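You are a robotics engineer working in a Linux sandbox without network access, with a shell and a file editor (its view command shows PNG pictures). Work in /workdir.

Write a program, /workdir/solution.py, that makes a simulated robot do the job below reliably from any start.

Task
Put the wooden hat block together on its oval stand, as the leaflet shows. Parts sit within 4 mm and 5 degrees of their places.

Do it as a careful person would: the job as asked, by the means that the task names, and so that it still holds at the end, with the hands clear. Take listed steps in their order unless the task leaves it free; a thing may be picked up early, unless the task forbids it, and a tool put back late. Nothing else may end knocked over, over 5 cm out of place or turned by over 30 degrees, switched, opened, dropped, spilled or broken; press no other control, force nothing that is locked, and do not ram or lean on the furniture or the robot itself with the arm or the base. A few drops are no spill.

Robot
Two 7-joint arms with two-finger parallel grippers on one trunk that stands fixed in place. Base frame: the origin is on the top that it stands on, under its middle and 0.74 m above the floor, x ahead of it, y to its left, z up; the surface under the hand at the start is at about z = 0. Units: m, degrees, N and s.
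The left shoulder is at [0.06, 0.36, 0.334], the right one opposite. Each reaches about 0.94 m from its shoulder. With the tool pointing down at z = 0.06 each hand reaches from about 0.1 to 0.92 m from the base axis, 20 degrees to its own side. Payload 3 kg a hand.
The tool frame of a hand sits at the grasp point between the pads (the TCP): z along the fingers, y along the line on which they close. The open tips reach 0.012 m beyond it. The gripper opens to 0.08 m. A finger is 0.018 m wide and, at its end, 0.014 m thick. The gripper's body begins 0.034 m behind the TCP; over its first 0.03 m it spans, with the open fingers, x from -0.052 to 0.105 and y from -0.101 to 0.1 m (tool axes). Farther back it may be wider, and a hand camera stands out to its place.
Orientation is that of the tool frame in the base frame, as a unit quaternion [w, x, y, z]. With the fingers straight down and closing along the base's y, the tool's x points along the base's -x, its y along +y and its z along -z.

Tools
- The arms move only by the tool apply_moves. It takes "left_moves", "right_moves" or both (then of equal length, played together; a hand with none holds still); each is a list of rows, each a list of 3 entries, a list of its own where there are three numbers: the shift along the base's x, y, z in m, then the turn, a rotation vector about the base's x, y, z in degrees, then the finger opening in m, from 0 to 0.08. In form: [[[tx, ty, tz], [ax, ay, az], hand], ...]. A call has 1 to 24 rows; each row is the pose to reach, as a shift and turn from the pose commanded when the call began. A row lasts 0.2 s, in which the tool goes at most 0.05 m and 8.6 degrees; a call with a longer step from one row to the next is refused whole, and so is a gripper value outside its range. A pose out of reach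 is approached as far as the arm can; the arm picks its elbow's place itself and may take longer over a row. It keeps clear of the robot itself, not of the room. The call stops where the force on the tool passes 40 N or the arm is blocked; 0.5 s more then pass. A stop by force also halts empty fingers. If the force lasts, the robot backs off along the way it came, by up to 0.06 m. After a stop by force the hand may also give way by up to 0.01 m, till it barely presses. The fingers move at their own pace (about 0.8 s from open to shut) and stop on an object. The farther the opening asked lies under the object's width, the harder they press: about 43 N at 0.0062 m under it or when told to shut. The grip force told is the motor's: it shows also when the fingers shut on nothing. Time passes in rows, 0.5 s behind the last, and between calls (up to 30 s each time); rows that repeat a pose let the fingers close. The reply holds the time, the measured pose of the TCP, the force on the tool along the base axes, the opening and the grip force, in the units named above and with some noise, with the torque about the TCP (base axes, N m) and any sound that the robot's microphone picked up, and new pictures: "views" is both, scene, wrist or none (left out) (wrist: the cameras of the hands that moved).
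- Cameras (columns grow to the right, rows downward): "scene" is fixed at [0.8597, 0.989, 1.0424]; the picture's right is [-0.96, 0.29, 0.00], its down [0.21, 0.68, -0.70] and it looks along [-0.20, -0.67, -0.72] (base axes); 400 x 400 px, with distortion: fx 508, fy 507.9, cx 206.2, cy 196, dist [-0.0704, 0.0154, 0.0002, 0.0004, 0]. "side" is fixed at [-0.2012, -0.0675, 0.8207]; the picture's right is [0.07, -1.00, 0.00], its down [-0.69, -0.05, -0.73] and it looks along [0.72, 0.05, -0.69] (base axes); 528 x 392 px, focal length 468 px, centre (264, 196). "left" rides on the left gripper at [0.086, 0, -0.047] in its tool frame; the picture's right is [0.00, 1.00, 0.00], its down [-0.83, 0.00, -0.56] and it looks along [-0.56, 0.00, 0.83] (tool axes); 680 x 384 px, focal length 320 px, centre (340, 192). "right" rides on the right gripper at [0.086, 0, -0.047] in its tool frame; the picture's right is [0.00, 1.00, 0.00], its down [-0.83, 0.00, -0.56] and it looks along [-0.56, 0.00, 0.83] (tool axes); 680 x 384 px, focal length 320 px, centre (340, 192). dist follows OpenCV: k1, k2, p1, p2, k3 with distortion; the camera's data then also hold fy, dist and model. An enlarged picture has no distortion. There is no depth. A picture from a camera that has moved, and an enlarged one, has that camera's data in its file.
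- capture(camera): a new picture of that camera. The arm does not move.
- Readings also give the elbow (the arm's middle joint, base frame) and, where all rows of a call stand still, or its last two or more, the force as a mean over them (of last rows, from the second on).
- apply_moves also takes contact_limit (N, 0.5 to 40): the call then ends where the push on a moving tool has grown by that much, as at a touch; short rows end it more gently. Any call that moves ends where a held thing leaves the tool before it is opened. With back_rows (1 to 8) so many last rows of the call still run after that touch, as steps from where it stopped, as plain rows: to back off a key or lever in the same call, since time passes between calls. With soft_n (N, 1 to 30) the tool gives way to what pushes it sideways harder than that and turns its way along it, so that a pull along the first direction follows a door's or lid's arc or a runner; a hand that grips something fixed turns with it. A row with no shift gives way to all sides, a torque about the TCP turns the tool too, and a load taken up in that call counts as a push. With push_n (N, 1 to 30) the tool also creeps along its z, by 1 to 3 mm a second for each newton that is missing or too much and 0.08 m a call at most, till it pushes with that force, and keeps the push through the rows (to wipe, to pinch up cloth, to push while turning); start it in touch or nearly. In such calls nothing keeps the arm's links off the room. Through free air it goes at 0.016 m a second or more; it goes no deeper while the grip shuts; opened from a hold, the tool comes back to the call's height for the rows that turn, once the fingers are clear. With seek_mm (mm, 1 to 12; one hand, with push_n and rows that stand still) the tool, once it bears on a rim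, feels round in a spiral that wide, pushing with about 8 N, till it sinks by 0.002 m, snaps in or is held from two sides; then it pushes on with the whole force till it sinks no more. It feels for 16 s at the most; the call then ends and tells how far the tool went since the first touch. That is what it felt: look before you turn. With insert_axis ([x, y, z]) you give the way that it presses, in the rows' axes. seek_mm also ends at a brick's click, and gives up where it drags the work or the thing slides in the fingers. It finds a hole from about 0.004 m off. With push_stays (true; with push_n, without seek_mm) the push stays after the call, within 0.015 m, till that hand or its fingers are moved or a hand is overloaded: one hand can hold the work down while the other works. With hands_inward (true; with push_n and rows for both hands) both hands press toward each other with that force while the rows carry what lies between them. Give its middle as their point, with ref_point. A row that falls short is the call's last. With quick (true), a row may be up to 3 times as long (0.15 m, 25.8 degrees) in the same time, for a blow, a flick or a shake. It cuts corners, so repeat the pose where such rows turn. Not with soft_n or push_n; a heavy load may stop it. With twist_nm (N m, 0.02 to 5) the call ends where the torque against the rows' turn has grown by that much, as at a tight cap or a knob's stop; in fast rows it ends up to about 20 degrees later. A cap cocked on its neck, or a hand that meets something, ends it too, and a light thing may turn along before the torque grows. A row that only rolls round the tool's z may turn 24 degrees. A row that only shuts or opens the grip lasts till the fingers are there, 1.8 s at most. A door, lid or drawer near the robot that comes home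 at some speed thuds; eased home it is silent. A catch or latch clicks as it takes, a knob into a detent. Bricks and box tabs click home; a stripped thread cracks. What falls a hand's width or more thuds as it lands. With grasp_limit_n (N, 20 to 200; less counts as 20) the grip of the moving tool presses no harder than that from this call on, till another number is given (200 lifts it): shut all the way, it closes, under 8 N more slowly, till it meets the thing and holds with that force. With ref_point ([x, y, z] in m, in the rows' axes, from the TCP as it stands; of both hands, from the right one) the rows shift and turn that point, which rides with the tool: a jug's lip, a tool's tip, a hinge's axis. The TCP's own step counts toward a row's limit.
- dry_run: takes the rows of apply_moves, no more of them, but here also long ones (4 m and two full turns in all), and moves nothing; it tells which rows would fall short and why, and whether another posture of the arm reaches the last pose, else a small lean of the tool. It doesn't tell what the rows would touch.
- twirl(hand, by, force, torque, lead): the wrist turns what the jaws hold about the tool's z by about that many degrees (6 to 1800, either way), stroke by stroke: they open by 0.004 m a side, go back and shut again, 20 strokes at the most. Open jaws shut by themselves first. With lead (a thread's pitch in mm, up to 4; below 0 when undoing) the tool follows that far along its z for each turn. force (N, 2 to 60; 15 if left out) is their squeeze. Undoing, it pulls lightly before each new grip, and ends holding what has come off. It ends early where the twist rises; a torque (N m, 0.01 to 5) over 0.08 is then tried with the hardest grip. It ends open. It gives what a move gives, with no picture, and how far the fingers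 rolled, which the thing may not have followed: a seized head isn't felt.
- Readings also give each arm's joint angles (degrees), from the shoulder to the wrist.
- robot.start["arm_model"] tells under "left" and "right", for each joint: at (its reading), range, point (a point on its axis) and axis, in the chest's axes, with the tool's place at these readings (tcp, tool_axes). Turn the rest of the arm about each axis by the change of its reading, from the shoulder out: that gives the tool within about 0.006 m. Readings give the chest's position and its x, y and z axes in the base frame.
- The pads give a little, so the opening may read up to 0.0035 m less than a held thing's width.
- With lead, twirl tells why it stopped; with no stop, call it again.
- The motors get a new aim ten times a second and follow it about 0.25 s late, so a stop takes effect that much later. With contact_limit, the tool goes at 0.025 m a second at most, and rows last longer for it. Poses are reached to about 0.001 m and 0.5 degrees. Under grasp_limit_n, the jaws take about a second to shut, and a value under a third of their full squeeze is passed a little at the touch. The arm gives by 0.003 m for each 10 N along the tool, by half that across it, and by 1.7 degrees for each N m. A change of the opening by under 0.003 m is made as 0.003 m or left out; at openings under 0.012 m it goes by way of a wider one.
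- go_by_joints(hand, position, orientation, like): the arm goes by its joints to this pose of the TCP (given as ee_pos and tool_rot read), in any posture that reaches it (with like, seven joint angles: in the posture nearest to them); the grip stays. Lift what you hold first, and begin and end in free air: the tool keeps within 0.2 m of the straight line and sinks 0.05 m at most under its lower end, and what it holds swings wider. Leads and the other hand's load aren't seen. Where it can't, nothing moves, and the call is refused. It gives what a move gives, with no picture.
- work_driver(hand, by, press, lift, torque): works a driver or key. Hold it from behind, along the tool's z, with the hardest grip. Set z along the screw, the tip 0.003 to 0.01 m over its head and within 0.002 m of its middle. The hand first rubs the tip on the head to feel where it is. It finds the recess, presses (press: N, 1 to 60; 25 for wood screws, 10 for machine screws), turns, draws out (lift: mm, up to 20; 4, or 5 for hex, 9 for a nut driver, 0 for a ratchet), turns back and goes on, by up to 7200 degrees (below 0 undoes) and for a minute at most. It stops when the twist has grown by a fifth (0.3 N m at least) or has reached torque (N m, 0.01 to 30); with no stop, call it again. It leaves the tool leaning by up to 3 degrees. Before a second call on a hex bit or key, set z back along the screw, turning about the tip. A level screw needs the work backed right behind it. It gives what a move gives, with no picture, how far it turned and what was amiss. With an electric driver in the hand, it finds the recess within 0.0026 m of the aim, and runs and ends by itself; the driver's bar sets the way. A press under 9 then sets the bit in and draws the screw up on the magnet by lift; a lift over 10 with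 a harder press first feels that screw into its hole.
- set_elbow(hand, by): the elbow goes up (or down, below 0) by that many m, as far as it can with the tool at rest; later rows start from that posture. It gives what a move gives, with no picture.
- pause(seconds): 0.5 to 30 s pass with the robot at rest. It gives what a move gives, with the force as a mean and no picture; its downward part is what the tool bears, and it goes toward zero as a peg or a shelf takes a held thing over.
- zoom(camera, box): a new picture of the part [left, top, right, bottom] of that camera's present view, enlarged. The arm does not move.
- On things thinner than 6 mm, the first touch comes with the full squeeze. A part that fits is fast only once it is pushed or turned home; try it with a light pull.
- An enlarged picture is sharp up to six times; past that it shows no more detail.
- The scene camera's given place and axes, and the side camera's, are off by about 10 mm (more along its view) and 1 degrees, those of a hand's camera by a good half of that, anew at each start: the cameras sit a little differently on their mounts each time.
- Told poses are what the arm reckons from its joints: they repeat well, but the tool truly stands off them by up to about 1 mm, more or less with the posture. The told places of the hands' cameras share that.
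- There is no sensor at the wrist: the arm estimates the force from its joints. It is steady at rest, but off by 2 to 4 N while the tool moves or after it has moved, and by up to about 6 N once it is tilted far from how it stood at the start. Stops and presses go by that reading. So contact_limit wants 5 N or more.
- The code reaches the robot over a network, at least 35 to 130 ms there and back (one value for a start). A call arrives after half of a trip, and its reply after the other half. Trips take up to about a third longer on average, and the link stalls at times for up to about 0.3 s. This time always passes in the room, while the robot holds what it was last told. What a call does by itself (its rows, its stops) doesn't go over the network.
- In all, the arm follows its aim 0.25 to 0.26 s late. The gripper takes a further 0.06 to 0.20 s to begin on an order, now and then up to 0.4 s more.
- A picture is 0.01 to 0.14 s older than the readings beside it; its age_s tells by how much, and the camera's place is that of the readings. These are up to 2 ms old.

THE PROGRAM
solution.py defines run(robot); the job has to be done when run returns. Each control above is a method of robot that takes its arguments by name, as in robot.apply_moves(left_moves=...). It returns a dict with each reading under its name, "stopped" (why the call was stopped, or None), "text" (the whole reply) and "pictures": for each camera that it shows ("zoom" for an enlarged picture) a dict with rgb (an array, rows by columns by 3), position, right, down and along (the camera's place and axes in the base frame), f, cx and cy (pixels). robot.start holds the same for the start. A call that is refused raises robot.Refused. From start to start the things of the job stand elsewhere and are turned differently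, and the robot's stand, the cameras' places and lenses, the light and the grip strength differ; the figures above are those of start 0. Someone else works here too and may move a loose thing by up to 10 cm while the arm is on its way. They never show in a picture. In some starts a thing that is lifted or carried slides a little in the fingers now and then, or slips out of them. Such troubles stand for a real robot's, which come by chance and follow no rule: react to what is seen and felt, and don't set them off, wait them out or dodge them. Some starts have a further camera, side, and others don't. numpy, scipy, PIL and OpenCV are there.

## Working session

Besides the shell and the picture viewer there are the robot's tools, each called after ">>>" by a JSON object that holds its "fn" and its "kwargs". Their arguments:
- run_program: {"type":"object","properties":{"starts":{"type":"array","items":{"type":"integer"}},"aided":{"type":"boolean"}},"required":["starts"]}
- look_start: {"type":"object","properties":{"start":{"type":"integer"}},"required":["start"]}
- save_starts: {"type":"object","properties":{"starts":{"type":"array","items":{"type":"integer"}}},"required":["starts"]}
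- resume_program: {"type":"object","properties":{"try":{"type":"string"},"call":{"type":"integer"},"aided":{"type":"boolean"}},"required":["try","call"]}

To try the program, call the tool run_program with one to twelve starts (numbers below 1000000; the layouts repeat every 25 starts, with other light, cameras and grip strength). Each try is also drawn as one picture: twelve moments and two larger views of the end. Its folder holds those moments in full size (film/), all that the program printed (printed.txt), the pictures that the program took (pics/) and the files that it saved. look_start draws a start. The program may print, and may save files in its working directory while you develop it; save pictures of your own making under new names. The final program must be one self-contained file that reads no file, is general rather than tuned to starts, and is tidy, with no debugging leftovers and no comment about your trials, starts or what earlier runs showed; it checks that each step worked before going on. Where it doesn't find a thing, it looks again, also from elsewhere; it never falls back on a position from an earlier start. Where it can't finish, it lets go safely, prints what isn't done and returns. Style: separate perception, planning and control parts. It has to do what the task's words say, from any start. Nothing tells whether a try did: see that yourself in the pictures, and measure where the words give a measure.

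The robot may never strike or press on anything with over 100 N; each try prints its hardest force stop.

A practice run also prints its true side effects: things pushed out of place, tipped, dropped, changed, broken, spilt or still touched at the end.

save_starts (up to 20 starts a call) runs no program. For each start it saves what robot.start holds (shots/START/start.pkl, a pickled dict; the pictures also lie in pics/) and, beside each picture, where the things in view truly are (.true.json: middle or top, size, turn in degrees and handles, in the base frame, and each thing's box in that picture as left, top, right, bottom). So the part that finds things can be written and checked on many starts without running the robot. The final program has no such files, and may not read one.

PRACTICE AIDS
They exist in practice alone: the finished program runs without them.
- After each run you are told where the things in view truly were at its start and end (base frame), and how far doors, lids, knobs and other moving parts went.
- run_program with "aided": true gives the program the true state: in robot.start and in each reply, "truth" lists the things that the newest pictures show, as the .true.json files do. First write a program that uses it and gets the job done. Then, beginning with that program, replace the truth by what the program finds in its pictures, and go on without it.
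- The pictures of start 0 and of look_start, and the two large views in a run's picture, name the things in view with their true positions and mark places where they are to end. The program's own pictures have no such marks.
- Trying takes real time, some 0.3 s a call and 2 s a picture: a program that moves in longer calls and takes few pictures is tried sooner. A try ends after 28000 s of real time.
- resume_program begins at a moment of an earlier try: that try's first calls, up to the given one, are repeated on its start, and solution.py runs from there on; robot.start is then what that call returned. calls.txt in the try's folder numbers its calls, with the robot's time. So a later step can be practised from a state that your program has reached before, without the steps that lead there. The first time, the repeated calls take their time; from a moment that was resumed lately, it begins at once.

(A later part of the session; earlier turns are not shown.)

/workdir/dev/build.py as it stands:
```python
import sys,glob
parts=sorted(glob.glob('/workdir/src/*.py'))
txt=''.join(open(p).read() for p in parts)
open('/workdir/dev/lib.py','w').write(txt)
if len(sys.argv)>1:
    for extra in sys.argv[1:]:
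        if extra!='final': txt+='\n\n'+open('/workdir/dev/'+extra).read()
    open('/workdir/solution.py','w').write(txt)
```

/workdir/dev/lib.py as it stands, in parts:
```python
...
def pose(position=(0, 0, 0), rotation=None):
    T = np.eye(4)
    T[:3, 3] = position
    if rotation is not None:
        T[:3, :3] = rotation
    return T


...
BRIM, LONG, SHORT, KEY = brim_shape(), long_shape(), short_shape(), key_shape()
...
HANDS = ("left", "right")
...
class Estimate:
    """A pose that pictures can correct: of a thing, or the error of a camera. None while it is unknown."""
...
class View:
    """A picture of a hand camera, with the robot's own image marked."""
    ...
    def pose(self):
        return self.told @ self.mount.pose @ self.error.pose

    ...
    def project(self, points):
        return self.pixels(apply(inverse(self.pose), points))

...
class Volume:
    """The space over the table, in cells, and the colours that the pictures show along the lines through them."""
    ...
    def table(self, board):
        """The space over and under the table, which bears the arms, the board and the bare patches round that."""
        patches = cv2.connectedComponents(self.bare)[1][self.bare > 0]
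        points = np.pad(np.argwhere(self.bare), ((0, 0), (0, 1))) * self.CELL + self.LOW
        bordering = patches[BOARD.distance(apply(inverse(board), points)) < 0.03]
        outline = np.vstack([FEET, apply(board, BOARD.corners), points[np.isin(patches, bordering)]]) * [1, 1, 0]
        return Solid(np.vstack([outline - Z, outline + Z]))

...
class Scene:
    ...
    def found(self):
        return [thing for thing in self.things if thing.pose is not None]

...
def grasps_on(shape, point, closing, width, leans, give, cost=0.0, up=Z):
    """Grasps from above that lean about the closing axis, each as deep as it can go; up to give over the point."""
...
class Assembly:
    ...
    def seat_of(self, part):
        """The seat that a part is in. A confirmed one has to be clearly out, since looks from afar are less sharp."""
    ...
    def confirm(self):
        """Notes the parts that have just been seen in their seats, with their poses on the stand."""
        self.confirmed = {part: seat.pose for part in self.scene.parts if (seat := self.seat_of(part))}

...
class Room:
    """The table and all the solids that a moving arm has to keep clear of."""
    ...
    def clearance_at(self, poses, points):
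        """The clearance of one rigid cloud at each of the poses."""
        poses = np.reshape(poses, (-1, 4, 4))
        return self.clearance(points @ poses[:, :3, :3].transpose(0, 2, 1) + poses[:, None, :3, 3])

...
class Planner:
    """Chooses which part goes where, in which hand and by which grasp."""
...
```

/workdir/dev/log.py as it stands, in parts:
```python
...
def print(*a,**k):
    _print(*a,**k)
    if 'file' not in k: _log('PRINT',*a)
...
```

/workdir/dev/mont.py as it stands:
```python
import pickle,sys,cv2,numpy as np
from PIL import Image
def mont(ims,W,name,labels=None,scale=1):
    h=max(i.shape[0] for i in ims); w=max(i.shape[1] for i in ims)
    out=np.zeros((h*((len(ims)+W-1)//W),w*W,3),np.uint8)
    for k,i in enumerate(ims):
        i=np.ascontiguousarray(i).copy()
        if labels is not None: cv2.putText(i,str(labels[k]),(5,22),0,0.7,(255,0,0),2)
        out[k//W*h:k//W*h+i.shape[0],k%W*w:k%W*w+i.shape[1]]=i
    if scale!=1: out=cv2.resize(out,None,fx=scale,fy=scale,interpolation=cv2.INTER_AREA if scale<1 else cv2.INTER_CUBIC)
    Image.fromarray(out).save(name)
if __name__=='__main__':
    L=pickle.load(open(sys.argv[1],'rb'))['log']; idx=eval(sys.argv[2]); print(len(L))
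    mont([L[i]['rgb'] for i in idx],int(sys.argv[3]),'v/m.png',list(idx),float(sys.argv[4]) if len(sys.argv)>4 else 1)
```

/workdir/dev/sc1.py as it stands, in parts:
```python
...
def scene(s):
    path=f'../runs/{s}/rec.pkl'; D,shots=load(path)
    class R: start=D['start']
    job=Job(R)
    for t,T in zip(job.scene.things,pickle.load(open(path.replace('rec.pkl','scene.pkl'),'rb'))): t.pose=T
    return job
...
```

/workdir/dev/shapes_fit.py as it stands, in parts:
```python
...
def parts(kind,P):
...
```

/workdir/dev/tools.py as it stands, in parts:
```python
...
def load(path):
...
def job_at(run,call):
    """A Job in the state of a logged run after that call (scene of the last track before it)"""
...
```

```bash
cd /workdir/runs; grep -v '^#\|^  track' 065_start8/log.txt | cut -c1-150; echo; grep -v '^#\|^  track' 067_start5/log.txt | cut -c1-200; echo; grep -v '^#\|^  track' 067_start4/log.txt | cut -c1-200 | tail -22;  echo; grep -v '^#\|^  track' 067_start9/log.txt | cut -c1-200 | tail -22
```

```text
FUZZ no search
search 16v 34s missing []
PLAN 4.5s left br at [0.507, -0.136, 0.012] grasp [0.046, 0.0, 0.014] lean 0 seat True [0.511, 0.006, 0.027] q [51.0, 34.0, -0.0, 88.0, -0.0, 58.0, -1
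FUZZ astray
PRINT Setback: the brim half can't be made out in the fingers
WITHDRAWN
FUZZ no search
search 8v 1s missing []
PLAN 7.2s right br at [0.502, -0.332, 0.012] grasp [0.046, 0.0, 0.014] lean 0 seat True [0.514, 0.138, 0.027] q [9.0, -3.0, -0.0, 142.0, -0.0, 41.0, 3
FUZZ lose lo
FUZZ lose bo
PRINT Setback: the board is no longer where it was
WITHDRAWN
search 4v 1s missing []
SEATED br -0.1 -0.4 0.3|
PLAN 2.6s left br at [0.521, -0.168, 0.012] grasp [0.046, 0.0, 0.014] lean 0 seat True [0.51, 0.006, 0.027] q [51.0, 41.0, -0.0, 77.0, 0.0, 63.0, 50.0
FUZZ astray
PRINT Setback: the brim half can't be made out in the fingers
WITHDRAWN
search 4v 0s missing []
PLAN 2.7s right br at [0.522, -0.198, 0.012] grasp [0.046, 0.0, 0.014] lean 0 seat True [0.51, 0.006, 0.027] q [14.0, -2.0, -0.0, 141.0, -0.0, 41.0, -
SEATED br 0.1 0.3 0.3|br 0.2 -0.4 0.2|
PLAN 0.3s left lo at [0.464, 0.393, 0.012] grasp [0.0, 0.0, 0.075] lean 0 seat True [0.461, 0.074, 0.027] q [-5.0, -13.0, 0.0, 153.0, -0.0, 40.0, -115
FUZZ refused capture
PRINT Setback: capture FUZZ refused
WITHDRAWN
FUZZ astray
PRINT Setback: the long crown piece can't be made out in the fingers
WITHDRAWN
FUZZ refused apply_moves
PRINT Setback: apply_moves FUZZ refused
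WITHDRAWN
search 4v 0s missing []
PLAN 0.3s right lo at [0.441, -0.242, 0.011] grasp [0.0, 0.0, 0.075] lean 0 seat True [0.462, 0.074, 0.027] q [17.0, -14.0, -0.0, 154.0, 0.0, 40.0, -7
FUZZ refused apply_moves
PRINT Setback: apply_moves FUZZ refused
WITHDRAWN
PLAN 0.3s left lo at [0.441, -0.242, 0.012] grasp [0.0, 0.0, 0.076] lean 9 seat True [0.462, 0.073, 0.027] q [60.0, 43.0, -1.0, 71.0, -4.0, 73.0, -31.
PRINT Setback: the long crown piece has moved
WITHDRAWN
PLAN 0.3s right lo at [0.458, -0.242, 0.012] grasp [0.0, 0.0, 0.076] lean 9 seat True [0.462, 0.073, 0.027] q [19.0, -9.0, 1.0, 149.0, -12.0, 45.0, -6
SEATED br 0.2 0.1 0.2|br 0.4 -0.0 0.1|lo 0.5 -0.1 0.5|
PLAN 0.4s None
STROKE 335s [0.279, 0.38, 0.0] -6 CD right 6 [0.262, 0.264, 0.044] z[-0.3, 0.0, -1.0] => [0.285, 0.44, 0.025] -6
search 4v 1s missing []
PLAN 0.3s None
STROKE 16s [0.287, 0.436, 0.0] -7 CD left 6 [0.202, 0.49, 0.038] z[-0.1, -0.8, -0.6] => [0.3, 0.43, 0.025] -43
search 4v 1s missing []
PLAN 0.3s None
STROKE 13s [0.301, 0.42, 0.0] -32 CD left 6 [0.246, 0.506, 0.038] z[-0.4, -0.7, -0.6] => [0.31, 0.41, 0.025] -68
search 4v 1s missing []
PLAN 0.3s None
STROKE 13s [0.304, 0.401, 0.0] -56 CD right 6 [0.33, 0.321, 0.04] z[-0.3, 0.1, -1.0] => [0.297, 0.426, 0.025] -94
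search 4v 1s missing []
PLAN 0.3s None
STROKE 5s [0.3, 0.426, 0.0] -96 CD right 6 [0.289, 0.346, 0.039] z[-0.2, 0.2, -1.0] => [0.306, 0.485, 0.025] -96
FUZZ refused apply_moves
PRINT Setback: apply_moves FUZZ refused
FUZZ refused apply_moves
PRINT Setback: apply_moves FUZZ refused
WITHDRAWN
PLAN 0.3s None
STROKE 5s [0.306, 0.485, 0.0] -96 CD left 6 [0.292, 0.407, 0.038] z[-0.5, 0.6, -0.6] => [0.313, 0.545, 0.025] -96
search 4v 1s missing []
PLAN 0.3s None
STROKE 6s [0.316, 0.548, 0.0] -101 CD left 6 [0.198, 0.576, 0.04] z[-0.1, -0.5, -0.8] => [0.375, 0.537, 0.025] -101
search 4v 1s missing []
PLAN 0.3s None
STROKE 4s [0.37, 0.528, 0.0] -106 CD left 6 [0.396, 0.436, 0.044] z[-0.3, 0.1, -1.0] => [0.371, 0.531, 0.025] -92
FUZZ no search
search 8v 1s missing []
PLAN 0.4s None
STROKE 4s [0.371, 0.532, 0.0] -90 CD left 6 [0.257, 0.535, 0.042] z[0.0, -0.6, -0.8] => [0.431, 0.532, 0.025] -90
search 4v 1s missing []
PLAN 0.3s None
STROKE 3s [0.435, 0.534, 0.0] -91 CD left TIP [0.444, 0.62, 0.042] z[0.0, -0.0, -1.0] => [0.433, 0.475, 0.06] -92
search 4v 1s missing []
PLAN 0.4s left lo at [0.433, 0.474, 0.011] grasp [0.0, 0.0, 0.075] lean 0 seat True [0.563, 0.07, 0.027] q [-17.0, -16.0, 0.0, 156.0, -0.0, 40.0, -14.
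PRINT Setback: the long crown piece slid in the fingers
PRINT Setback: the long crown piece slipped out of the fingers
WITHDRAWN
search 4v 1s missing []
PLAN 0.3s left lo at [0.487, 0.35, 0.012] grasp [0.0, 0.0, 0.075] lean 0 seat True [0.563, 0.07, 0.027] q [1.0, -9.0, 0.0, 150.0, -0.0, 40.0, -30.0]
FUZZ refused zoom
PRINT Setback: zoom FUZZ refused
WITHDRAWN
PLAN 1.1s left sh at [0.633, 0.348, 0.012] grasp [0.0, 0.0, 0.075] lean 0 seat True [0.514, 0.136, 0.027] q [1.0, 13.0, -0.0, 121.0, -0.0, 46.0, -27.0
FUZZ refused apply_moves
PRINT Setback: apply_moves FUZZ refused
WITHDRAWN
PLAN 1.0s left sh at [0.602, 0.26, 0.012] grasp [0.0, 0.0, 0.075] lean 0 seat True [0.514, 0.136, 0.027] q [11.0, 10.0, -0.0, 126.0, -0.0, 45.0, -167.
PRINT Setback: the short crown piece is no longer where it was
WITHDRAWN
search 4v 30s missing ['le', 'sh']
search 8v 34s missing ['le', 'sh']
search 16v 74s missing ['sh']
PLAN 1.1s left sh at [0.602, 0.259, 0.012] grasp [0.0, 0.0, 0.075] lean 0 seat True [0.514, 0.136, 0.026] q [11.0, 10.0, -0.0, 126.0, -0.0, 45.0, 13.0
FUZZ refused go_by_joints
PRINT Setback: the left arm has no route to the short crown piece
WITHDRAWN
search 4v 30s missing ['le', 'sh']
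search 8v 33s missing ['le', 'sh']
PRINT Setback: the left arm didn't arrive: stopped (left hand): the held thing left the tool; the commanded pose is now the measured one
WITHDRAWN
FUZZ refused go_by_joints
search 7v 4s missing []
PLAN 1.6s left sh at [0.602, 0.26, 0.012] grasp [0.0, 0.0, 0.075] lean 0 seat True [0.514, 0.136, 0.026] q [11.0, 10.0, -0.0, 126.0, -0.0, 45.0, -167.
FUZZ lose le
FUZZ lose ke
FUZZ lose sh
PRINT Setback: the leaflet is no longer where it was
WITHDRAWN
FUZZ refused go_by_joints
search 7v 2s missing []
PLAN 1.5s left sh at [0.602, 0.26, 0.012] grasp [0.0, 0.0, 0.077] lean 9 seat True [0.514, 0.136, 0.026] q [11.0, 6.0, -0.0, 134.0, -4.0, 32.0, 17.0]
FUZZ lose sh
PRINT Setback: the short crown piece is no longer where it was
WITHDRAWN
search 4v 1s missing []
FUZZ refused apply_moves
PRINT Setback: apply_moves FUZZ refused
WITHDRAWN
FUZZ refused zoom
PRINT Setback: zoom FUZZ refused
WITHDRAWN
PLAN 1.8s right sh at [0.447, 0.279, 0.037] grasp [-0.008, 0.0, 0.071] lean 70 seat False [0.411, 0.44, 0.01] q [67.0, 52.0, -4.0, 57.0, -18.0, 74.0, 
PRINT NOTE 660 the right wrist leant on something, up to 26 N
PRINT Setback: the right hand met something: stopped in row 6 (right hand): the arm was blocked (hand on something outside); the commanded pose is now
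PRINT NOTE 661 the right wrist leant on something, up to 5 N
WITHDRAWN
PRINT NOTE 664 the right wrist leant on something, up to 43 N
PRINT NOTE 665 the right wrist leant on something, up to 7 N
PRINT NOTE 666 the right wrist leant on something, up to 30 N
PRINT Setback: the right hand met something: stopped in row 3 (right hand): the arm was blocked (hand on something outside); the commanded pose is now
PRINT NOTE 667 the right wrist leant on something, up to 25 N
WITHDRAWN
PLAN 1.1s right sh at [0.514, 0.138, 0.029] grasp [0.0, 0.0, 0.075] lean 0 seat True [0.514, 0.136, 0.026] q [49.0, 30.0, -0.0, 95.0, -3.0, 56.0, -131
PRINT Setback: the brim half is no longer where it was
WITHDRAWN
search 8v 4s missing []
PLAN 0.8s left sh at [0.424, 0.412, 0.011] grasp [0.0, 0.0, 0.076] lean 9 seat True [0.53, -0.053, 0.027] q [-8.0, -14.0, 0.0, 152.0, -2.0, 50.0, -7.0
FUZZ lose bo
FUZZ lose ke
FUZZ lose lo
PRINT Setback: the board is no longer where it was
WITHDRAWN
search 8v 2s missing []
PLAN 1.0s left sh at [0.424, 0.412, 0.011] grasp [0.0, 0.0, 0.076] lean 9 seat True [0.531, -0.053, 0.027] q [-8.0, -14.0, 0.0, 152.0, -2.0, 50.0, -7.
SEATED br 0.1 -0.5 0.3|br 0.4 0.8 -0.0|lo -1.1 -1.7 -0.6|lo 1.1 1.8 -0.5|sh 1.0 1.0 -0.3|sh -2.3 -2.2 -0.5|
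PLAN 1.4s left ke at [0.591, 0.458, 0.011] grasp [0.0, 0.0, 0.118] lean 0 seat True [0.531, 0.01, 0.026] q [-11.0, 8.0, -0.0, 128.0, 0.0, 44.0, -23.0]
SEATED br -0.1 -1.2 -0.2|br 0.3 0.4 -0.3|lo -0.8 -1.3 -0.6|lo 1.0 1.3 -0.7|sh 0.8 0.3 -0.5|sh -1.5 -2.0 -0.6|ke -2.3 -2.1 -0.3|
SEATED br -0.5 -0.8 -0.0|br 0.6 0.4 -0.2|lo -1.1 -1.3 -0.6|lo 1.3 1.7 -0.7|sh 1.2 0.6 -0.4|sh -1.8 -2.4 -0.7|ke -2.0 -1.2 0.2|
PRINT The hat block is put together.
wall 2604s calls 782

search 8v 74s missing []
PLAN 4.4s right br at [0.521, -0.232, 0.012] grasp [0.046, 0.0, 0.014] lean 0 seat True [0.527, -0.089, 0.027] q [10.0, -3.0, -0.0, 142.0, 0.0, 41.0, -167.0]
SEATED br -0.3 0.2 -0.3|
PLAN 2.9s right br at [0.537, -0.408, 0.012] grasp [0.006, -0.074, 0.014] lean 0 seat True [0.533, 0.043, 0.026] q [-7.0, -13.0, 0.0, 153.0, -0.0, 40.0, -129.0]
PRINT Setback: the brim half slipped out of the fingers
WITHDRAWN
search 4v 1s missing []
PLAN 2.5s right br at [0.556, -0.377, 0.012] grasp [0.006, -0.074, 0.014] lean 0 seat True [0.533, 0.043, 0.026] q [-2.0, -10.0, 0.0, 150.0, -0.0, 40.0, -121.0]
PRINT Setback: the brim half slipped out of the fingers
WITHDRAWN
search 4v 2s missing []
PLAN 2.7s right br at [0.514, -0.43, 0.01] grasp [0.039, 0.033, 0.014] lean 0 seat True [0.533, 0.043, 0.026] q [-15.0, -1.0, 0.0, 139.0, -0.0, 46.0, -167.0]
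SEATED br -0.4 -0.5 -0.2|br 0.1 0.3 -0.3|
PLAN 0.8s right lo at [0.391, 0.216, 0.012] grasp [0.0, 0.0, 0.075] lean 0 seat True [0.581, -0.026, 0.026] q [60.0, 27.0, -0.0, 99.0, -0.0, 54.0, -78.0]
DROP lo 2 28 [0.391, 0.217, 0.032]
PRINT Setback: DROPPED long crown piece
WITHDRAWN
search 4v 2s missing []
PLAN 0.7s left lo at [0.527, 0.252, 0.012] grasp [0.0, 0.0, 0.075] lean 0 seat True [0.479, -0.021, 0.026] q [13.0, -1.0, 0.0, 140.0, 0.0, 41.0, -82.0]
DROP lo 16 17 [0.484, 0.011, 0.076]
PRINT Setback: DROPPED long crown piece
WITHDRAWN
search 8v 22s missing ['lo']
search 16v 43s missing ['lo']
HEAPS 101s missing [] [('lo', [0.47, 0.001, 0.082], 39, [1065.0, 0.96])]
PLAN 3.1s left lo at [0.5, -0.01, 0.042] grasp [0.0, 0.0, 0.075] lean 0 seat True [0.479, -0.021, 0.026] q [36.0, -1.0, 1.0, 145.0, -96.0, 11.0, 23.0]
SEATED br 0.6 -0.0 -0.1|br -0.2 -0.3 -0.1|lo 0.9 1.1 -0.2|
PLAN 1.0s right lo at [0.391, 0.216, 0.012] grasp [0.0, 0.0, 0.075] lean 0 seat True [0.581, -0.026, 0.026] q [60.0, 27.0, -0.0, 99.0, 0.0, 54.0, -70.0]
PRINT Setback: the long crown piece slipped out of the fingers
WITHDRAWN
search 4v 4s missing []
PLAN 1.0s None
STROKE 189s [0.46, 0.215, 0.011] 174 CD left 6 [0.44, 0.102, 0.053] z[0.0, -0.0, -1.0] => [0.467, 0.274, 0.036] 174
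search 4v 1s missing []
PLAN 0.6s None
STROKE 16s [0.464, 0.276, 0.011] 176 CD left 6 [0.458, 0.159, 0.053] z[-0.0, 0.0, -1.0] => [0.468, 0.336, 0.036] 176
search 4v 1s missing []
PLAN 0.6s None
STROKE 8s [0.467, 0.333, 0.011] 177 CD left 6 [0.461, 0.216, 0.053] z[-0.0, 0.0, -1.0] => [0.47, 0.393, 0.036] 177
search 4v 2s missing []
PLAN 0.6s None
STROKE 10s [0.472, 0.411, 0.0] 177 CD left 6 [0.465, 0.294, 0.042] z[-0.0, -0.0, -1.0] => [0.473, 0.436, 0.025] 177
search 4v 1s missing []
PLAN 0.4s None
STROKE 5s [0.471, 0.434, 0.0] 176 CD left 6 [0.395, 0.432, 0.042] z[-0.2, -0.2, -1.0] => [0.496, 0.441, 0.025] -146
search 4v 1s missing []
PLAN 0.4s None
STROKE 6s [0.477, 0.434, 0.0] 179 CD left 6 [0.395, 0.424, 0.046] z[-0.3, 0.0, -1.0] => [0.502, 0.442, 0.025] -143
search 4v 2s missing []
PLAN 0.4s None
STROKE 6s [0.483, 0.436, 0.0] -178 CD left 6 [0.404, 0.414, 0.039] z[0.2, 0.2, -1.0] => [0.507, 0.445, 0.025] -139
search 4v 2s missing []
PLAN 0.3s None
STROKE 5s [0.514, 0.45, 0.0] -150 CD left 6 [0.574, 0.517, 0.042] z[-0.0, -0.0, -1.0] => [0.504, 0.439, 0.025] -114
search 4v 4s missing []
PLAN 0.4s None
STROKE 4s [0.492, 0.449, 0.0] -129 CD left 6 [0.525, 0.533, 0.042] z[-0.0, -0.0, -1.0] => [0.487, 0.436, 0.025] -93
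search 4v 2s missing []
PLAN 0.4s None
STROKE 5s [0.473, 0.446, 0.0] -109 CD left 6 [0.475, 0.536, 0.042] z[0.0, -0.0, -1.0] => [0.471, 0.44, 0.025] -94
search 4v 1s missing []
PLAN 0.4s None
STROKE 4s [0.465, 0.442, 0.0] -101 CD left TIP [0.488, 0.525, 0.042] z[0.0, -0.0, -1.0] => [0.455, 0.38, 0.06] -93
search 4v 1s missing []
PLAN 0.7s left lo at [0.457, 0.38, 0.011] grasp [0.0, 0.0, 0.075] lean 0 seat True [0.581, -0.027, 0.027] q [-3.0, -14.0, 0.0, 155.0, -0.0, 40.0, -11.0]
PRINT Setback: the long crown piece slid in the fingers
WITHDRAWN
SEATED br -0.0 -0.4 -0.2|br -0.1 -0.2 0.1|lo 0.1 1.0 -0.2|
PLAN 0.8s right lo at [0.458, -0.335, 0.011] grasp [0.0, 0.0, 0.075] lean 0 seat True [0.581, -0.026, 0.027] q [4.0, -14.0, -0.0, 154.0, 0.0, 40.0, -83.0]
SEATED br 0.2 -0.2 0.1|br 0.4 0.1 -0.1|lo -0.3 0.9 0.2|lo 0.5 1.1 -0.3|
PLAN 1.6s left sh at [0.632, 0.247, 0.012] grasp [0.0, 0.0, 0.075] lean 0 seat True [0.532, 0.04, 0.027] q [11.0, 14.0, -0.0, 119.0, -0.0, 47.0, 6.0]
PRINT Setback: the short crown piece slipped out of the fingers
WITHDRAWN
search 4v 2s missing []
PLAN 1.6s left sh at [0.624, 0.162, 0.012] grasp [0.0, 0.0, 0.075] lean 0 seat True [0.533, 0.04, 0.026] q [19.0, 16.0, -0.0, 116.0, -0.0, 48.0, -159.0]
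SEATED br 0.6 0.0 0.1|br 0.5 0.1 0.2|lo -0.5 0.9 0.1|lo 0.5 1.1 -0.1|sh 1.7 -0.4 -0.2|
PLAN 1.0s left sh at [0.54, 0.205, 0.011] grasp [0.0, 0.0, 0.075] lean 0 seat True [0.527, -0.088, 0.027] q [18.0, 3.0, -0.0, 135.0, -0.0, 42.0, -150.0]
SEATED br 1.0 -0.7 -0.4|br 0.1 -0.1 -0.1|lo -0.8 0.8 0.1|lo 0.8 1.0 -0.5|sh 0.2 -0.1 -0.3|sh 1.4 -1.3 -0.4|
PLAN 1.3s left ke at [0.682, 0.34, 0.011] grasp [0.0, 0.0, 0.118] lean 0 seat True [0.53, -0.024, 0.027] q [2.0, 20.0, -0.0, 110.0, -0.0, 50.0, -116.0]
SEATED br 0.8 -0.1 -0.0|br 0.3 0.0 -0.0|lo -0.6 1.0 -0.1|lo 0.8 1.1 -0.3|sh 0.2 -0.5 0.3|sh 1.0 -0.6 -0.6|ke -1.6 -2.7 -0.0|
SEATED br 0.3 -0.2 -0.0|br 0.7 -0.0 -0.1|lo -0.1 1.0 -0.3|lo 0.6 0.9 -0.4|sh 0.5 -0.4 0.2|sh 0.9 -0.5 -0.3|ke -0.9 -2.1 0.5|
PRINT The hat block is put together.
wall 1681s calls 637

WITHDRAWN
search 4v 2s missing ['br']
search 8v 6s missing []
PLAN 5.8s left br at [0.522, -0.179, 0.041] grasp [0.039, 0.033, 0.014] lean 0 seat True [0.532, 0.032, 0.027] q [49.0, 26.0, -0.0, 101.0, -0.0, 53.0, 67.0]
SEATED br -0.1 -0.1 0.3|
PLAN 2.9s right br at [0.527, -0.227, 0.011] grasp [0.046, 0.0, 0.014] lean 0 seat True [0.53, -0.1, 0.026] q [11.0, -2.0, 0.0, 141.0, -0.0, 41.0, -168.0]
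SEATED br -0.1 -0.2 0.1|br -0.3 0.0 -0.4|
PLAN 0.7s right lo at [0.385, 0.217, 0.011] grasp [0.0, 0.0, 0.075] lean 0 seat True [0.48, -0.033, 0.026] q [61.0, 27.0, 0.0, 100.0, 0.0, 54.0, -10.0]
SEATED br -0.1 -0.2 0.0|br 0.1 0.1 0.0|lo -0.3 -0.2 0.1|
PLAN 0.5s left lo at [0.52, 0.241, 0.012] grasp [0.0, 0.0, 0.076] lean 9 seat True [0.582, -0.035, 0.026] q [12.0, -2.0, -0.0, 142.0, 14.0, 40.0, 88.0]
DROP lo 46 50 [0.579, 0.033, 0.076]
PRINT Setback: DROPPED long crown piece
WITHDRAWN
search 8v 14s missing ['lo']
search 16v 48s missing ['lo']
HEAPS 98s missing [] [('lo', [0.55, -0.0, 0.102], 32, [800.0, 0.91])]
PLAN 1.5s None
SEATED br -0.2 -0.1 0.1|br 1.0 0.5 -0.0|lo -1.0 -0.2 1.1|
PLAN 1.6s None
STROKE 16s [0.536, -0.009, 0.028] -76 CD None
PRINT Not done: there is no way to take hold of the long crown piece. Not in place: long crown piece, short crown piece, short crown piece, key piece
wall 677s calls 234

SEATED br 0.4 -0.5 0.2|br -0.3 -0.4 -0.2|
PLAN 0.9s right lo at [0.4, 0.353, 0.012] grasp [0.0, 0.0, 0.075] lean 0 seat True [0.566, 0.077, 0.027] q [64.0, 57.0, 0.0, 48.0, 0.0, 75.0, 7.0]
DROP lo 11 23 [0.399, 0.232, 0.031]
PRINT Setback: DROPPED long crown piece
WITHDRAWN
search 4v 2s missing []
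PLAN 1.0s left lo at [0.512, 0.355, 0.012] grasp [0.0, 0.0, 0.075] lean 0 seat True [0.464, 0.082, 0.026] q [1.0, -5.0, -0.0, 145.0, 0.0, 40.0, -94.0]
DROP lo 10 17 [0.481, 0.263, 0.077]
PRINT Setback: DROPPED long crown piece
WITHDRAWN
search 4v 9s missing []
PLAN 1.7s None
SEATED br -0.3 -0.3 0.2|br 0.4 -0.1 0.1|
PLAN 4.4s None
SEATED br -0.5 -0.2 0.4|br 0.4 -0.1 0.1|
PLAN 5.2s None
SEATED br -0.4 -0.1 0.4|br 0.4 0.1 0.2|
PLAN 5.3s None
STROKE 28s [0.439, 0.269, 0.01] 96 CD None
STROKE 24s [0.395, 0.233, 0.012] -94 CD None
PRINT Not done: there is no way to take hold of the long crown piece. Not in place: long crown piece, long crown piece, short crown piece, short crown piece, key piece
wall 598s calls 244
```

```bash
cd /workdir/dev; head -30 t65.py; echo ...; head -30 t66.py; grep -n 'lean 70' ../runs/065_start8/log.txt; sed -n "$(grep -n 'lean 70' ../runs/065_start8/log.txt | cut -d: -f1),+26p" ../runs/065_start8/log.txt | cut -c1-200
```

```text
import pickle,sys,glob
from lib import *
from mont import mont
out={}
def add(name,views,board):
    vol=Volume(views); out[name]=(vol.evidence('table')[...,0],board)
for s in range(25):
    shots,mounts,poses=pickle.load(open(f'c8/{s}.pkl','rb'))
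    sc=Scene()
    for m,T in zip(sc.mounts.values(),mounts): m.pose=T
    add(str(s),[View(x['pic'],sc.mounts[x['cam']],x['clouds']) for x in shots],poses[0])
for f in sorted(glob.glob('../runs/06[05]*/rec.pkl')):
    R=pickle.load(open(f,'rb')); st=R['start']
    class FR: start=st
    body=Body(FR); sc=Scene(); views=[]
    n=R['notes'][0]
    for m,T in zip(sc.mounts.values(),n[3]): m.pose=T
    for i,(name,kw,r) in enumerate(R['log'][:n[0]-1]):
        if 'refused' in r: continue
        body.state={**body.state,**r}
        if name=='capture':
            h=kw['camera']; views.append(View(r['pictures'][h],sc.mounts[h],body.clouds('left')+body.clouds('right')))
    add(f.split('/')[2][2:],views,n[2][0])
pickle.dump(out,open('/tmp/tabs.pkl','wb'))
...
import pickle
from lib import *
from mont import mont
out=pickle.load(open('/tmp/tabs.pkl','rb')); ims=[]
for name,(ev,board) in out.items():
    v=Volume.__new__(Volume); v.evidence=lambda c,ev=ev: ev[...,None]
    im=np.ascontiguousarray(np.dstack([np.uint8(np.clip(ev*127+127,0,255))]*3))
    def draw(sol,col):
        c=cv2.convexHull(np.int32(((sol.corners[:,:2]-v.LOW[:2])/v.CELL).round())[:,::-1].copy()); cv2.polylines(im,[c],True,col,1)
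    try: draw(v.table(board),(0,255,0))
    except TypeError: draw(v.table(),(255,0,0))
    c=np.int32(((apply(board,BOARD.corners)[:4,:2]-v.LOW[:2])/v.CELL).round())[:,::-1].copy(); cv2.polylines(im,[c],True,(0,128,255),1)
    ims.append(im)
mont(ims,5,'../v/m.png',list(out))
645:PLAN 1.8s right sh at [0.447, 0.279, 0.037] grasp [-0.008, 0.0, 0.071] lean 70 seat False [0.411, 0.44, 0.01] q [67.0, 52.0, -4.0, 57.0, -18.0, 74.0, 88.0]
PLAN 1.8s right sh at [0.447, 0.279, 0.037] grasp [-0.008, 0.0, 0.071] lean 70 seat False [0.411, 0.44, 0.01] q [67.0, 52.0, -4.0, 57.0, -18.0, 74.0, 88.0]
#645 swing l [0.4, 0.52, 0.42]
#646 swing r [0.44, 0.31, 0.21]
  track 1v 0.3s bo 89 98% 0.4 0.2|st 160 93% 0.9 0.1|br 40 86% 0.1 0.2|br 200 92% 0.5 0.2|lo 68 98% 0.2 0.0|lo 44 99% 0.2 0.1|sh 55 98% 1.0 0.2|sh 44 72% 2.9 3.9|ke 164 95% 1.0 0.3|
#648 t1512 r 5r d[-79.2, 3.5, -108.1] a[0.0, 0.1, 0.1] o64 cl12.0 -> [360.4, 313.3, 102.3] F[0.1, 0.6, -0.5] w63.7  
  track 1v 0.2s bo 162 98% 0.4 0.1|st 142 90% 0.7 0.1|br 48 75% 0.0 0.1|br 134 86% 0.5 0.0|lo 21 94% 0.1 0.0|sh 150 88% 0.7 0.5|ke 46 76% 0.2 0.1|
#650 t1516 r 4r d[19.0, -11.5, -56.5] a[0.0, 0.6, 0.1] o64 cl12.0 -> [379.5, 302.8, 45.5] F[-1.0, 1.7, 0.1] w63.7  
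#651 t1518 r 3r d[0.0, 0.0, 0.0] a[0, 0, 0] o0 clNone -> [379.5, 302.8, 45.7] F[-0.6, 1.6, 0.2] w50.0  
#652 t1519 r 3r d[0.0, 0.0, 12.0] a[0.0, 0.0, 0.0] o0 clNone -> [380.0, 302.6, 57.2] F[-0.7, 0.5, -3.1] w50.0  
  track 1v 0.1s bo 115 100% 0.2 0.0|st 79 97% 0.6 0.1|br 101 82% 0.2 0.1|*sh 54 98% 0.6 0.2|ke 35 85% 0.3 0.0|
#654 t1523 r 14r d[30.0, 30.0, 40.8] a[43.7, 36.7, -30.9] o0 clNone -> [409.8, 332.3, 99.3] F[0.0, 1.2, -1.1] w50.0  
  track 1v 0.1s bo 182 100% 0.1 0.0|*sh 53 100% 1.1 0.1|ke 84 96% 0.5 0.3|
#656 t1526 r 12r d[0.2, 105.3, 2.7] a[27.6, 23.6, -19.6] o0 clNone -> [412.4, 436.9, 105.2] F[6.3, -1.6, 6.9] w50.0  
#657 swing l [0.6, 0.49, 0.27]
  track 2v 0.8s bo 70 98% 0.9 0.0|*sh 121 96% 53.9 34.7|ke 32 92% 0.3 0.0|
PRINT NOTE 660 the right wrist leant on something, up to 26 N
#660 t1533 r 6r d[1.6, -4.9, 12.2] a[34.0, 7.0, -0.4] o0 cl12.0 -> [412.4, 435.1, 111.5] F[4.4, 1.3, 0.0] w50.0 STOP stopped in row 6 (right hand): the arm was blocked (hand on something  
PRINT Setback: the right hand met something: stopped in row 6 (right hand): the arm was blocked (hand on something outside); the commanded pose is now the measured one
PRINT NOTE 661 the right wrist leant on something, up to 5 N
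#661 t1534 r 1r d[0.0, 0.0, 20.0] a[0.0, 0.0, 0.0] o0 clNone -> [411.4, 434.5, 129.9] F[5.6, 1.7, -1.0] w50.0  
WITHDRAWN
#662 swing l [0.4, 0.52, 0.42]
  track 1v 0.0s *sh 60 100% 13.5 9.2|
PRINT NOTE 664 the right wrist leant on something, up to 43 N
#664 t1544 r 2r d[0.0, 0.0, -40.1] a[0.0, 0.0, 0.0] o0 cl9.0 -> [412.8, 437.5, 112.1] F[3.7, 0.9, -0.5] w50.0 STOP stopped in row 2 (right hand): the arm was blocked (hand on something  
PRINT NOTE 665 the right wrist leant on something, up to 7 N
#665 t1546 r 3r d[0.0, 0.0, 0.0] a[0, 0, 0] o59 clNone -> [412.8, 437.7, 112.1] F[4.4, 0.1, 0.7] w59.1  
```

```bash
cd /workdir/dev; export OMP_NUM_THREADS=1 OPENBLAS_NUM_THREADS=1; python build.py; cat t44.py | head -20; cat > t71.py <<'E'
from tools import *
ims=[];lab=[]
for run,sel in (('067_start4',None),('067_start9',None),('067_start6',None)):
    D,shots=load(f'../runs/{run}/rec.pkl')
    L=open(f'../runs/{run}/log.txt').read().split('\n')
    k=max(i for i,l in enumerate(L) if l.startswith('DROP'))
    c=int([l for l in L[k:] if l.startswith('#')][0].split()[0][1:])
    S=[x for x in shots if x['call']>c][:8]
    print(run,c,[x['call'] for x in S])
    p=np.array(eval(L[k].split(' ',4)[4]))
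    for x in S:
        v=View(x['pic'],Estimate(pose=np.eye(4)),[]); u=v.project(p).astype(int); h=80
        if (u<0).any() or (u>v.size).any(): continue
        im=np.pad(x['pic']['rgb'],((h,h),(h,h),(0,0)))[u[1]:u[1]+2*h,u[0]:u[0]+2*h]
        ims.append(cv2.resize(im,None,fx=2,fy=2,interpolation=cv2.INTER_CUBIC)); lab.append(run[9:]+':'+str(x['call']))
mont(ims,5,'../v/m.png',lab)
E
python t71.py
```

```text
# replay deliveries with the new low road against what the robot did
from tools import *
import sys,re,os
def table_of(run):
    f=f'/tmp/sv/table_{run}.pk'
    if os.path.exists(f): return Solid(pickle.load(open(f,'rb')))
    D,shots=load(f'../runs/{run}/rec.pkl'); c,n,poses,mounts,errs=D['notes'][0]
    M={h:Estimate(pose=m) for h,m in zip(HANDS,mounts)}
    t=Volume([View(x['pic'],M[x['cam']],x['clouds']) for x in shots if x['call']<c][:8]).table(); pickle.dump(t.corners,open(f,'wb')); return t
def cases(run):
    L=open(f'../runs/{run}/log.txt').read().split('\n'); goal=None
    for i,l in enumerate(L):
        if l.startswith('PLAN') and 'seat' in l: goal=('seat True' in l,eval(re.search(r'seat \w+ (\[.*?\])',l).group(1)))
        m=re.match(r'#(\d+) t\d+ . 2r d\[0.0, 0.0, 12.0\]|#(\d+) t\d+ . 3r d\[-?0.0, -?0.0, 12.0\]',l)
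        if m and goal and goal[0] and ' o0 ' in l: yield int(m.group(1) or m.group(2))+1,np.array(goal[1])
def risk(job,load,path):
    P=in_steps([job.body.tool(job.hold.hand),*path],0.025,6.25); h=np.array([load.bottom(T) for T in P])
    ins=np.maximum(-job.scene.table.distance(np.array([T[:3,3]*[1,1,0] for T in P])),0)
    return len(P),h.max(),(h>0.09).sum(),np.exp(-.5*(ins/(0.015+0.55*h))**2).sum(),P,h
if __name__=='__main__':
067_start4 169 [175, 177, 179, 181, 184, 186, 188, 190]
067_start9 147 [153, 155, 157, 159, 162, 164, 168, 170]
067_start6 154 [160, 162, 164, 166, 169, 171, 173, 175]
```

View /workdir/v/m.png

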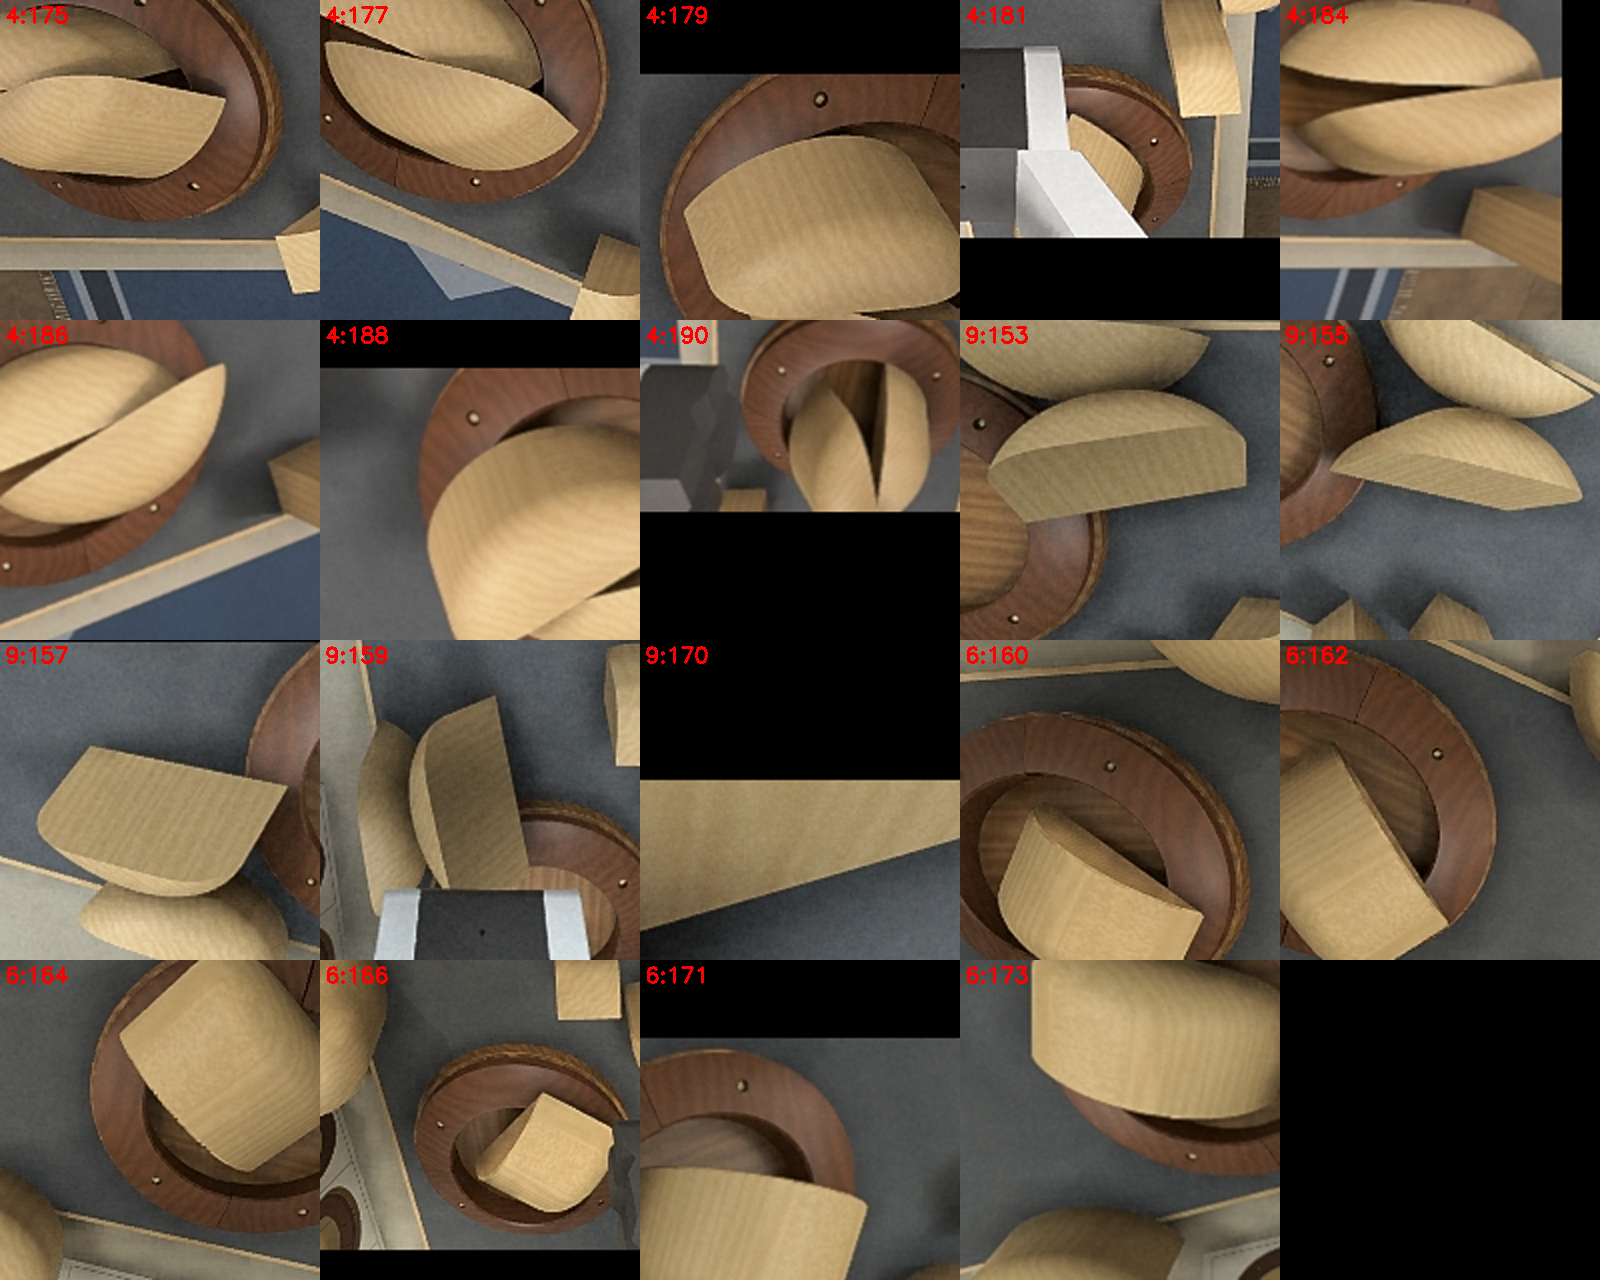

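```bash
cd /workdir/dev; export OMP_NUM_THREADS=1 OPENBLAS_NUM_THREADS=1; cat > t72.py <<'E'
from tools import *
import re,sys
def st(run,marker,nth=0):
    L=open(f'../runs/{run}/log.txt').read().split('\n')
    k=[i for i,l in enumerate(L) if re.match(marker,l)][nth]
    call=int([l for l in L[:k] if l.startswith('#')][-1].split()[0][1:])
    D=pickle.load(open(f'../runs/{run}/rec.pkl','rb'))
    job=job_at(run,call)
    later=[x for x in D['notes'] if x[0]>call]
    for t,T in zip(job.scene.things,(later or D['notes'][-1:])[0][2]):
        if t.pose is None: t.pose=T
    job.hold=None; job.assembly.confirm()
    _,shots=load(f'../runs/{run}/rec.pkl'); c,n,poses,mounts,errs=D['notes'][0]
    M={h:Estimate(pose=m) for h,m in zip(HANDS,mounts)}
    job.scene.table=Volume([View(x['pic'],M[x['cam']],x['clouds']) for x in shots if x['call']<c][:8]).table(job.scene.board.pose)
    return job
CASES=[('067_start4',r'PLAN \S+ None',0),('067_start9',r'PLAN \S+ None',0),('067_start10',r'PLAN \S+ None',0)]
if __name__=='__main__':
  for c in CASES:
    job=st(*c); print(c[0])
    for part in job.scene.parts[2:4]:
        room=Room([t for t in job.scene.found() if t is not part])
        print(' part',part.pose[:3,3],'up',part.pose[:3,2],'seat',bool(job.assembly.seat_of(part)))
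        for x in np.arange(-0.06,0.061,0.012):
            w=0.0748*np.sqrt(1-(max(abs(x)-0.009,0)/0.0899)**2)-0.025; row=[]
            for lean in (-50,-35,-18,0,18,35,50):
                gs=list(grasps_on(LONG,(x,w/2-0.025,0.074-0.3*max(abs(x)-0.03,0)),Y,w,(lean,),0.008))
                best=-99
                for g in gs:
                    T=part.pose@g.pose
                    if T[2,2]<-0.3: best=max(best,room.clearance_at(T@Planner.BACK_OFF,g.points).min()*1e3)
                row.append(best)
            print(f'   x {x*1e3:4.0f}',np.round(row).astype(int))
E
python t72.py
```

```text
067_start4
 part [ 0.48  -0.033  0.027] up [ 0. -0.  1.] seat True
   x  -60 [  2   1   0  -1 -99 -99 -99]
   x  -48 [-99  -4  -5  -6 -99 -99 -99]
   x  -36 [-99  -7  -8 -10 -99 -99 -99]
   x  -24 [-99 -99 -12 -13 -99 -99 -99]
   x  -12 [-99 -99 -15 -17 -99 -99 -99]
   x   -0 [-99 -99 -18 -19 -20 -99 -99]
   x   12 [-99 -99 -99 -22 -22 -99 -99]
   x   24 [-99 -99 -99 -24 -24 -99 -99]
   x   36 [-99 -99 -99 -24 -24 -24 -99]
   x   48 [-99 -99 -99 -23 -24 -23 -99]
   x   60 [-99 -99 -99 -23 -22 -21 -20]
 part [0.571 0.017 0.058] up [-0.428 -0.303  0.851] seat False
   x  -60 [ -8  -8  -6  -5 -99 -99 -99]
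   x  -48 [-99 -14 -13 -12 -99 -99 -99]
   x  -36 [-99 -15 -15 -17 -99 -99 -99]
   x  -24 [-99 -99 -17 -18 -99 -99 -99]
   x  -12 [-99 -99 -18 -20 -99 -99 -99]
   x   -0 [-99 -99 -20 -21 -20 -99 -99]
   x   12 [-99 -99 -99 -21 -20 -99 -99]
   x   24 [-99 -99 -99 -21 -19 -99 -99]
   x   36 [-99 -99 -99 -20 -20 -18 -99]
   x   48 [-99 -99 -99 -19 -18 -17 -99]
   x   60 [-99 -99 -99 -17 -15 -13 -10]
067_start9
 part [0.481 0.253 0.032] up [-0.537  0.209  0.817] seat False
   x  -60 [ -7  -7  -8 -10 -99 -99 -99]
   x  -48 [-99 -15 -17 -18 -99 -99 -99]
   x  -36 [-99 -23 -23 -24 -99 -99 -99]
   x  -24 [-99 -99 -24 -25 -99 -99 -99]
   x  -12 [-99 -99 -24 -24 -99 -99 -99]
   x   -0 [-99 -99 -24 -24 -24 -99 -99]
   x   12 [-99 -99 -99 -22 -22 -99 -99]
   x   24 [-99 -99 -99 -20 -20 -99 -99]
   x   36 [-99 -99 -99 -16 -16 -15 -99]
   x   48 [-99 -99 -99 -12 -11  -9 -99]
   x   60 [-99 -99 -99  -6  -1   4 -99]
 part [0.4   0.233 0.011] up [ 0. -0.  1.] seat False
   x  -60 [-23 -23 -23 -23 -99 -99 -99]
   x  -48 [-99 -24 -24 -24 -99 -99 -99]
   x  -36 [-99 -25 -25 -25 -99 -99 -99]
   x  -24 [-99 -99 -25 -25 -99 -99 -99]
   x  -12 [-99 -99 -23 -24 -99 -99 -99]
   x   -0 [-99 -99 -22 -21 -21 -99 -99]
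   x   12 [-99 -99 -99 -18 -15 -99 -99]
   x   24 [-99 -99 -99 -11  -5 -99 -99]
   x   36 [-99 -99 -99  -9  -1   9 -99]
   x   48 [-99 -99 -99  -5   6  14 -99]
   x   60 [-99 -99 -99   3  15  23  23]
067_start10
 part [0.385 0.113 0.044] up [ 0.979 -0.109  0.17 ] seat False
   x  -60 [-99 -99 -99 -99 -99 -99 -99]
   x  -48 [-99 -99 -99 -99 -99 -99 -99]
   x  -36 [-99 -99 -99 -99 -99 -99 -99]
   x  -24 [-99 -99 -99 -99 -99 -99 -99]
   x  -12 [-99 -99 -99 -99 -99 -99 -99]
   x   -0 [-99 -99 -99 -99 -27 -99 -99]
   x   12 [-99 -99 -99 -99 -22 -99 -99]
   x   24 [-99 -99 -99 -99 -16 -99 -99]
   x   36 [-99 -99 -99 -99 -12 -10 -99]
   x   48 [-99 -99 -99 -99  -9  -8 -99]
   x   60 [-99 -99 -99 -99  -8  -7  -7]
 part [0.506 0.206 0.027] up [ 0.671 -0.063  0.738] seat False
   x  -60 [ -4  -7 -18 -24 -99 -99 -99]
   x  -48 [-99 -16 -22 -25 -99 -99 -99]
   x  -36 [-99 -25 -25 -25 -99 -99 -99]
   x  -24 [-99 -99 -25 -21 -99 -99 -99]
   x  -12 [-99 -99 -23 -22 -99 -99 -99]
   x   -0 [-99 -99 -24 -15 -24 -99 -99]
   x   12 [-99 -99 -99 -22 -24 -99 -99]
   x   24 [-99 -99 -99 -21 -25 -99 -99]
   x   36 [-99 -99 -99 -25 -25 -25 -99]
   x   48 [-99 -99 -99 -25 -24 -19 -99]
   x   60 [-99 -99 -99 -23 -20 -24 -24]
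```

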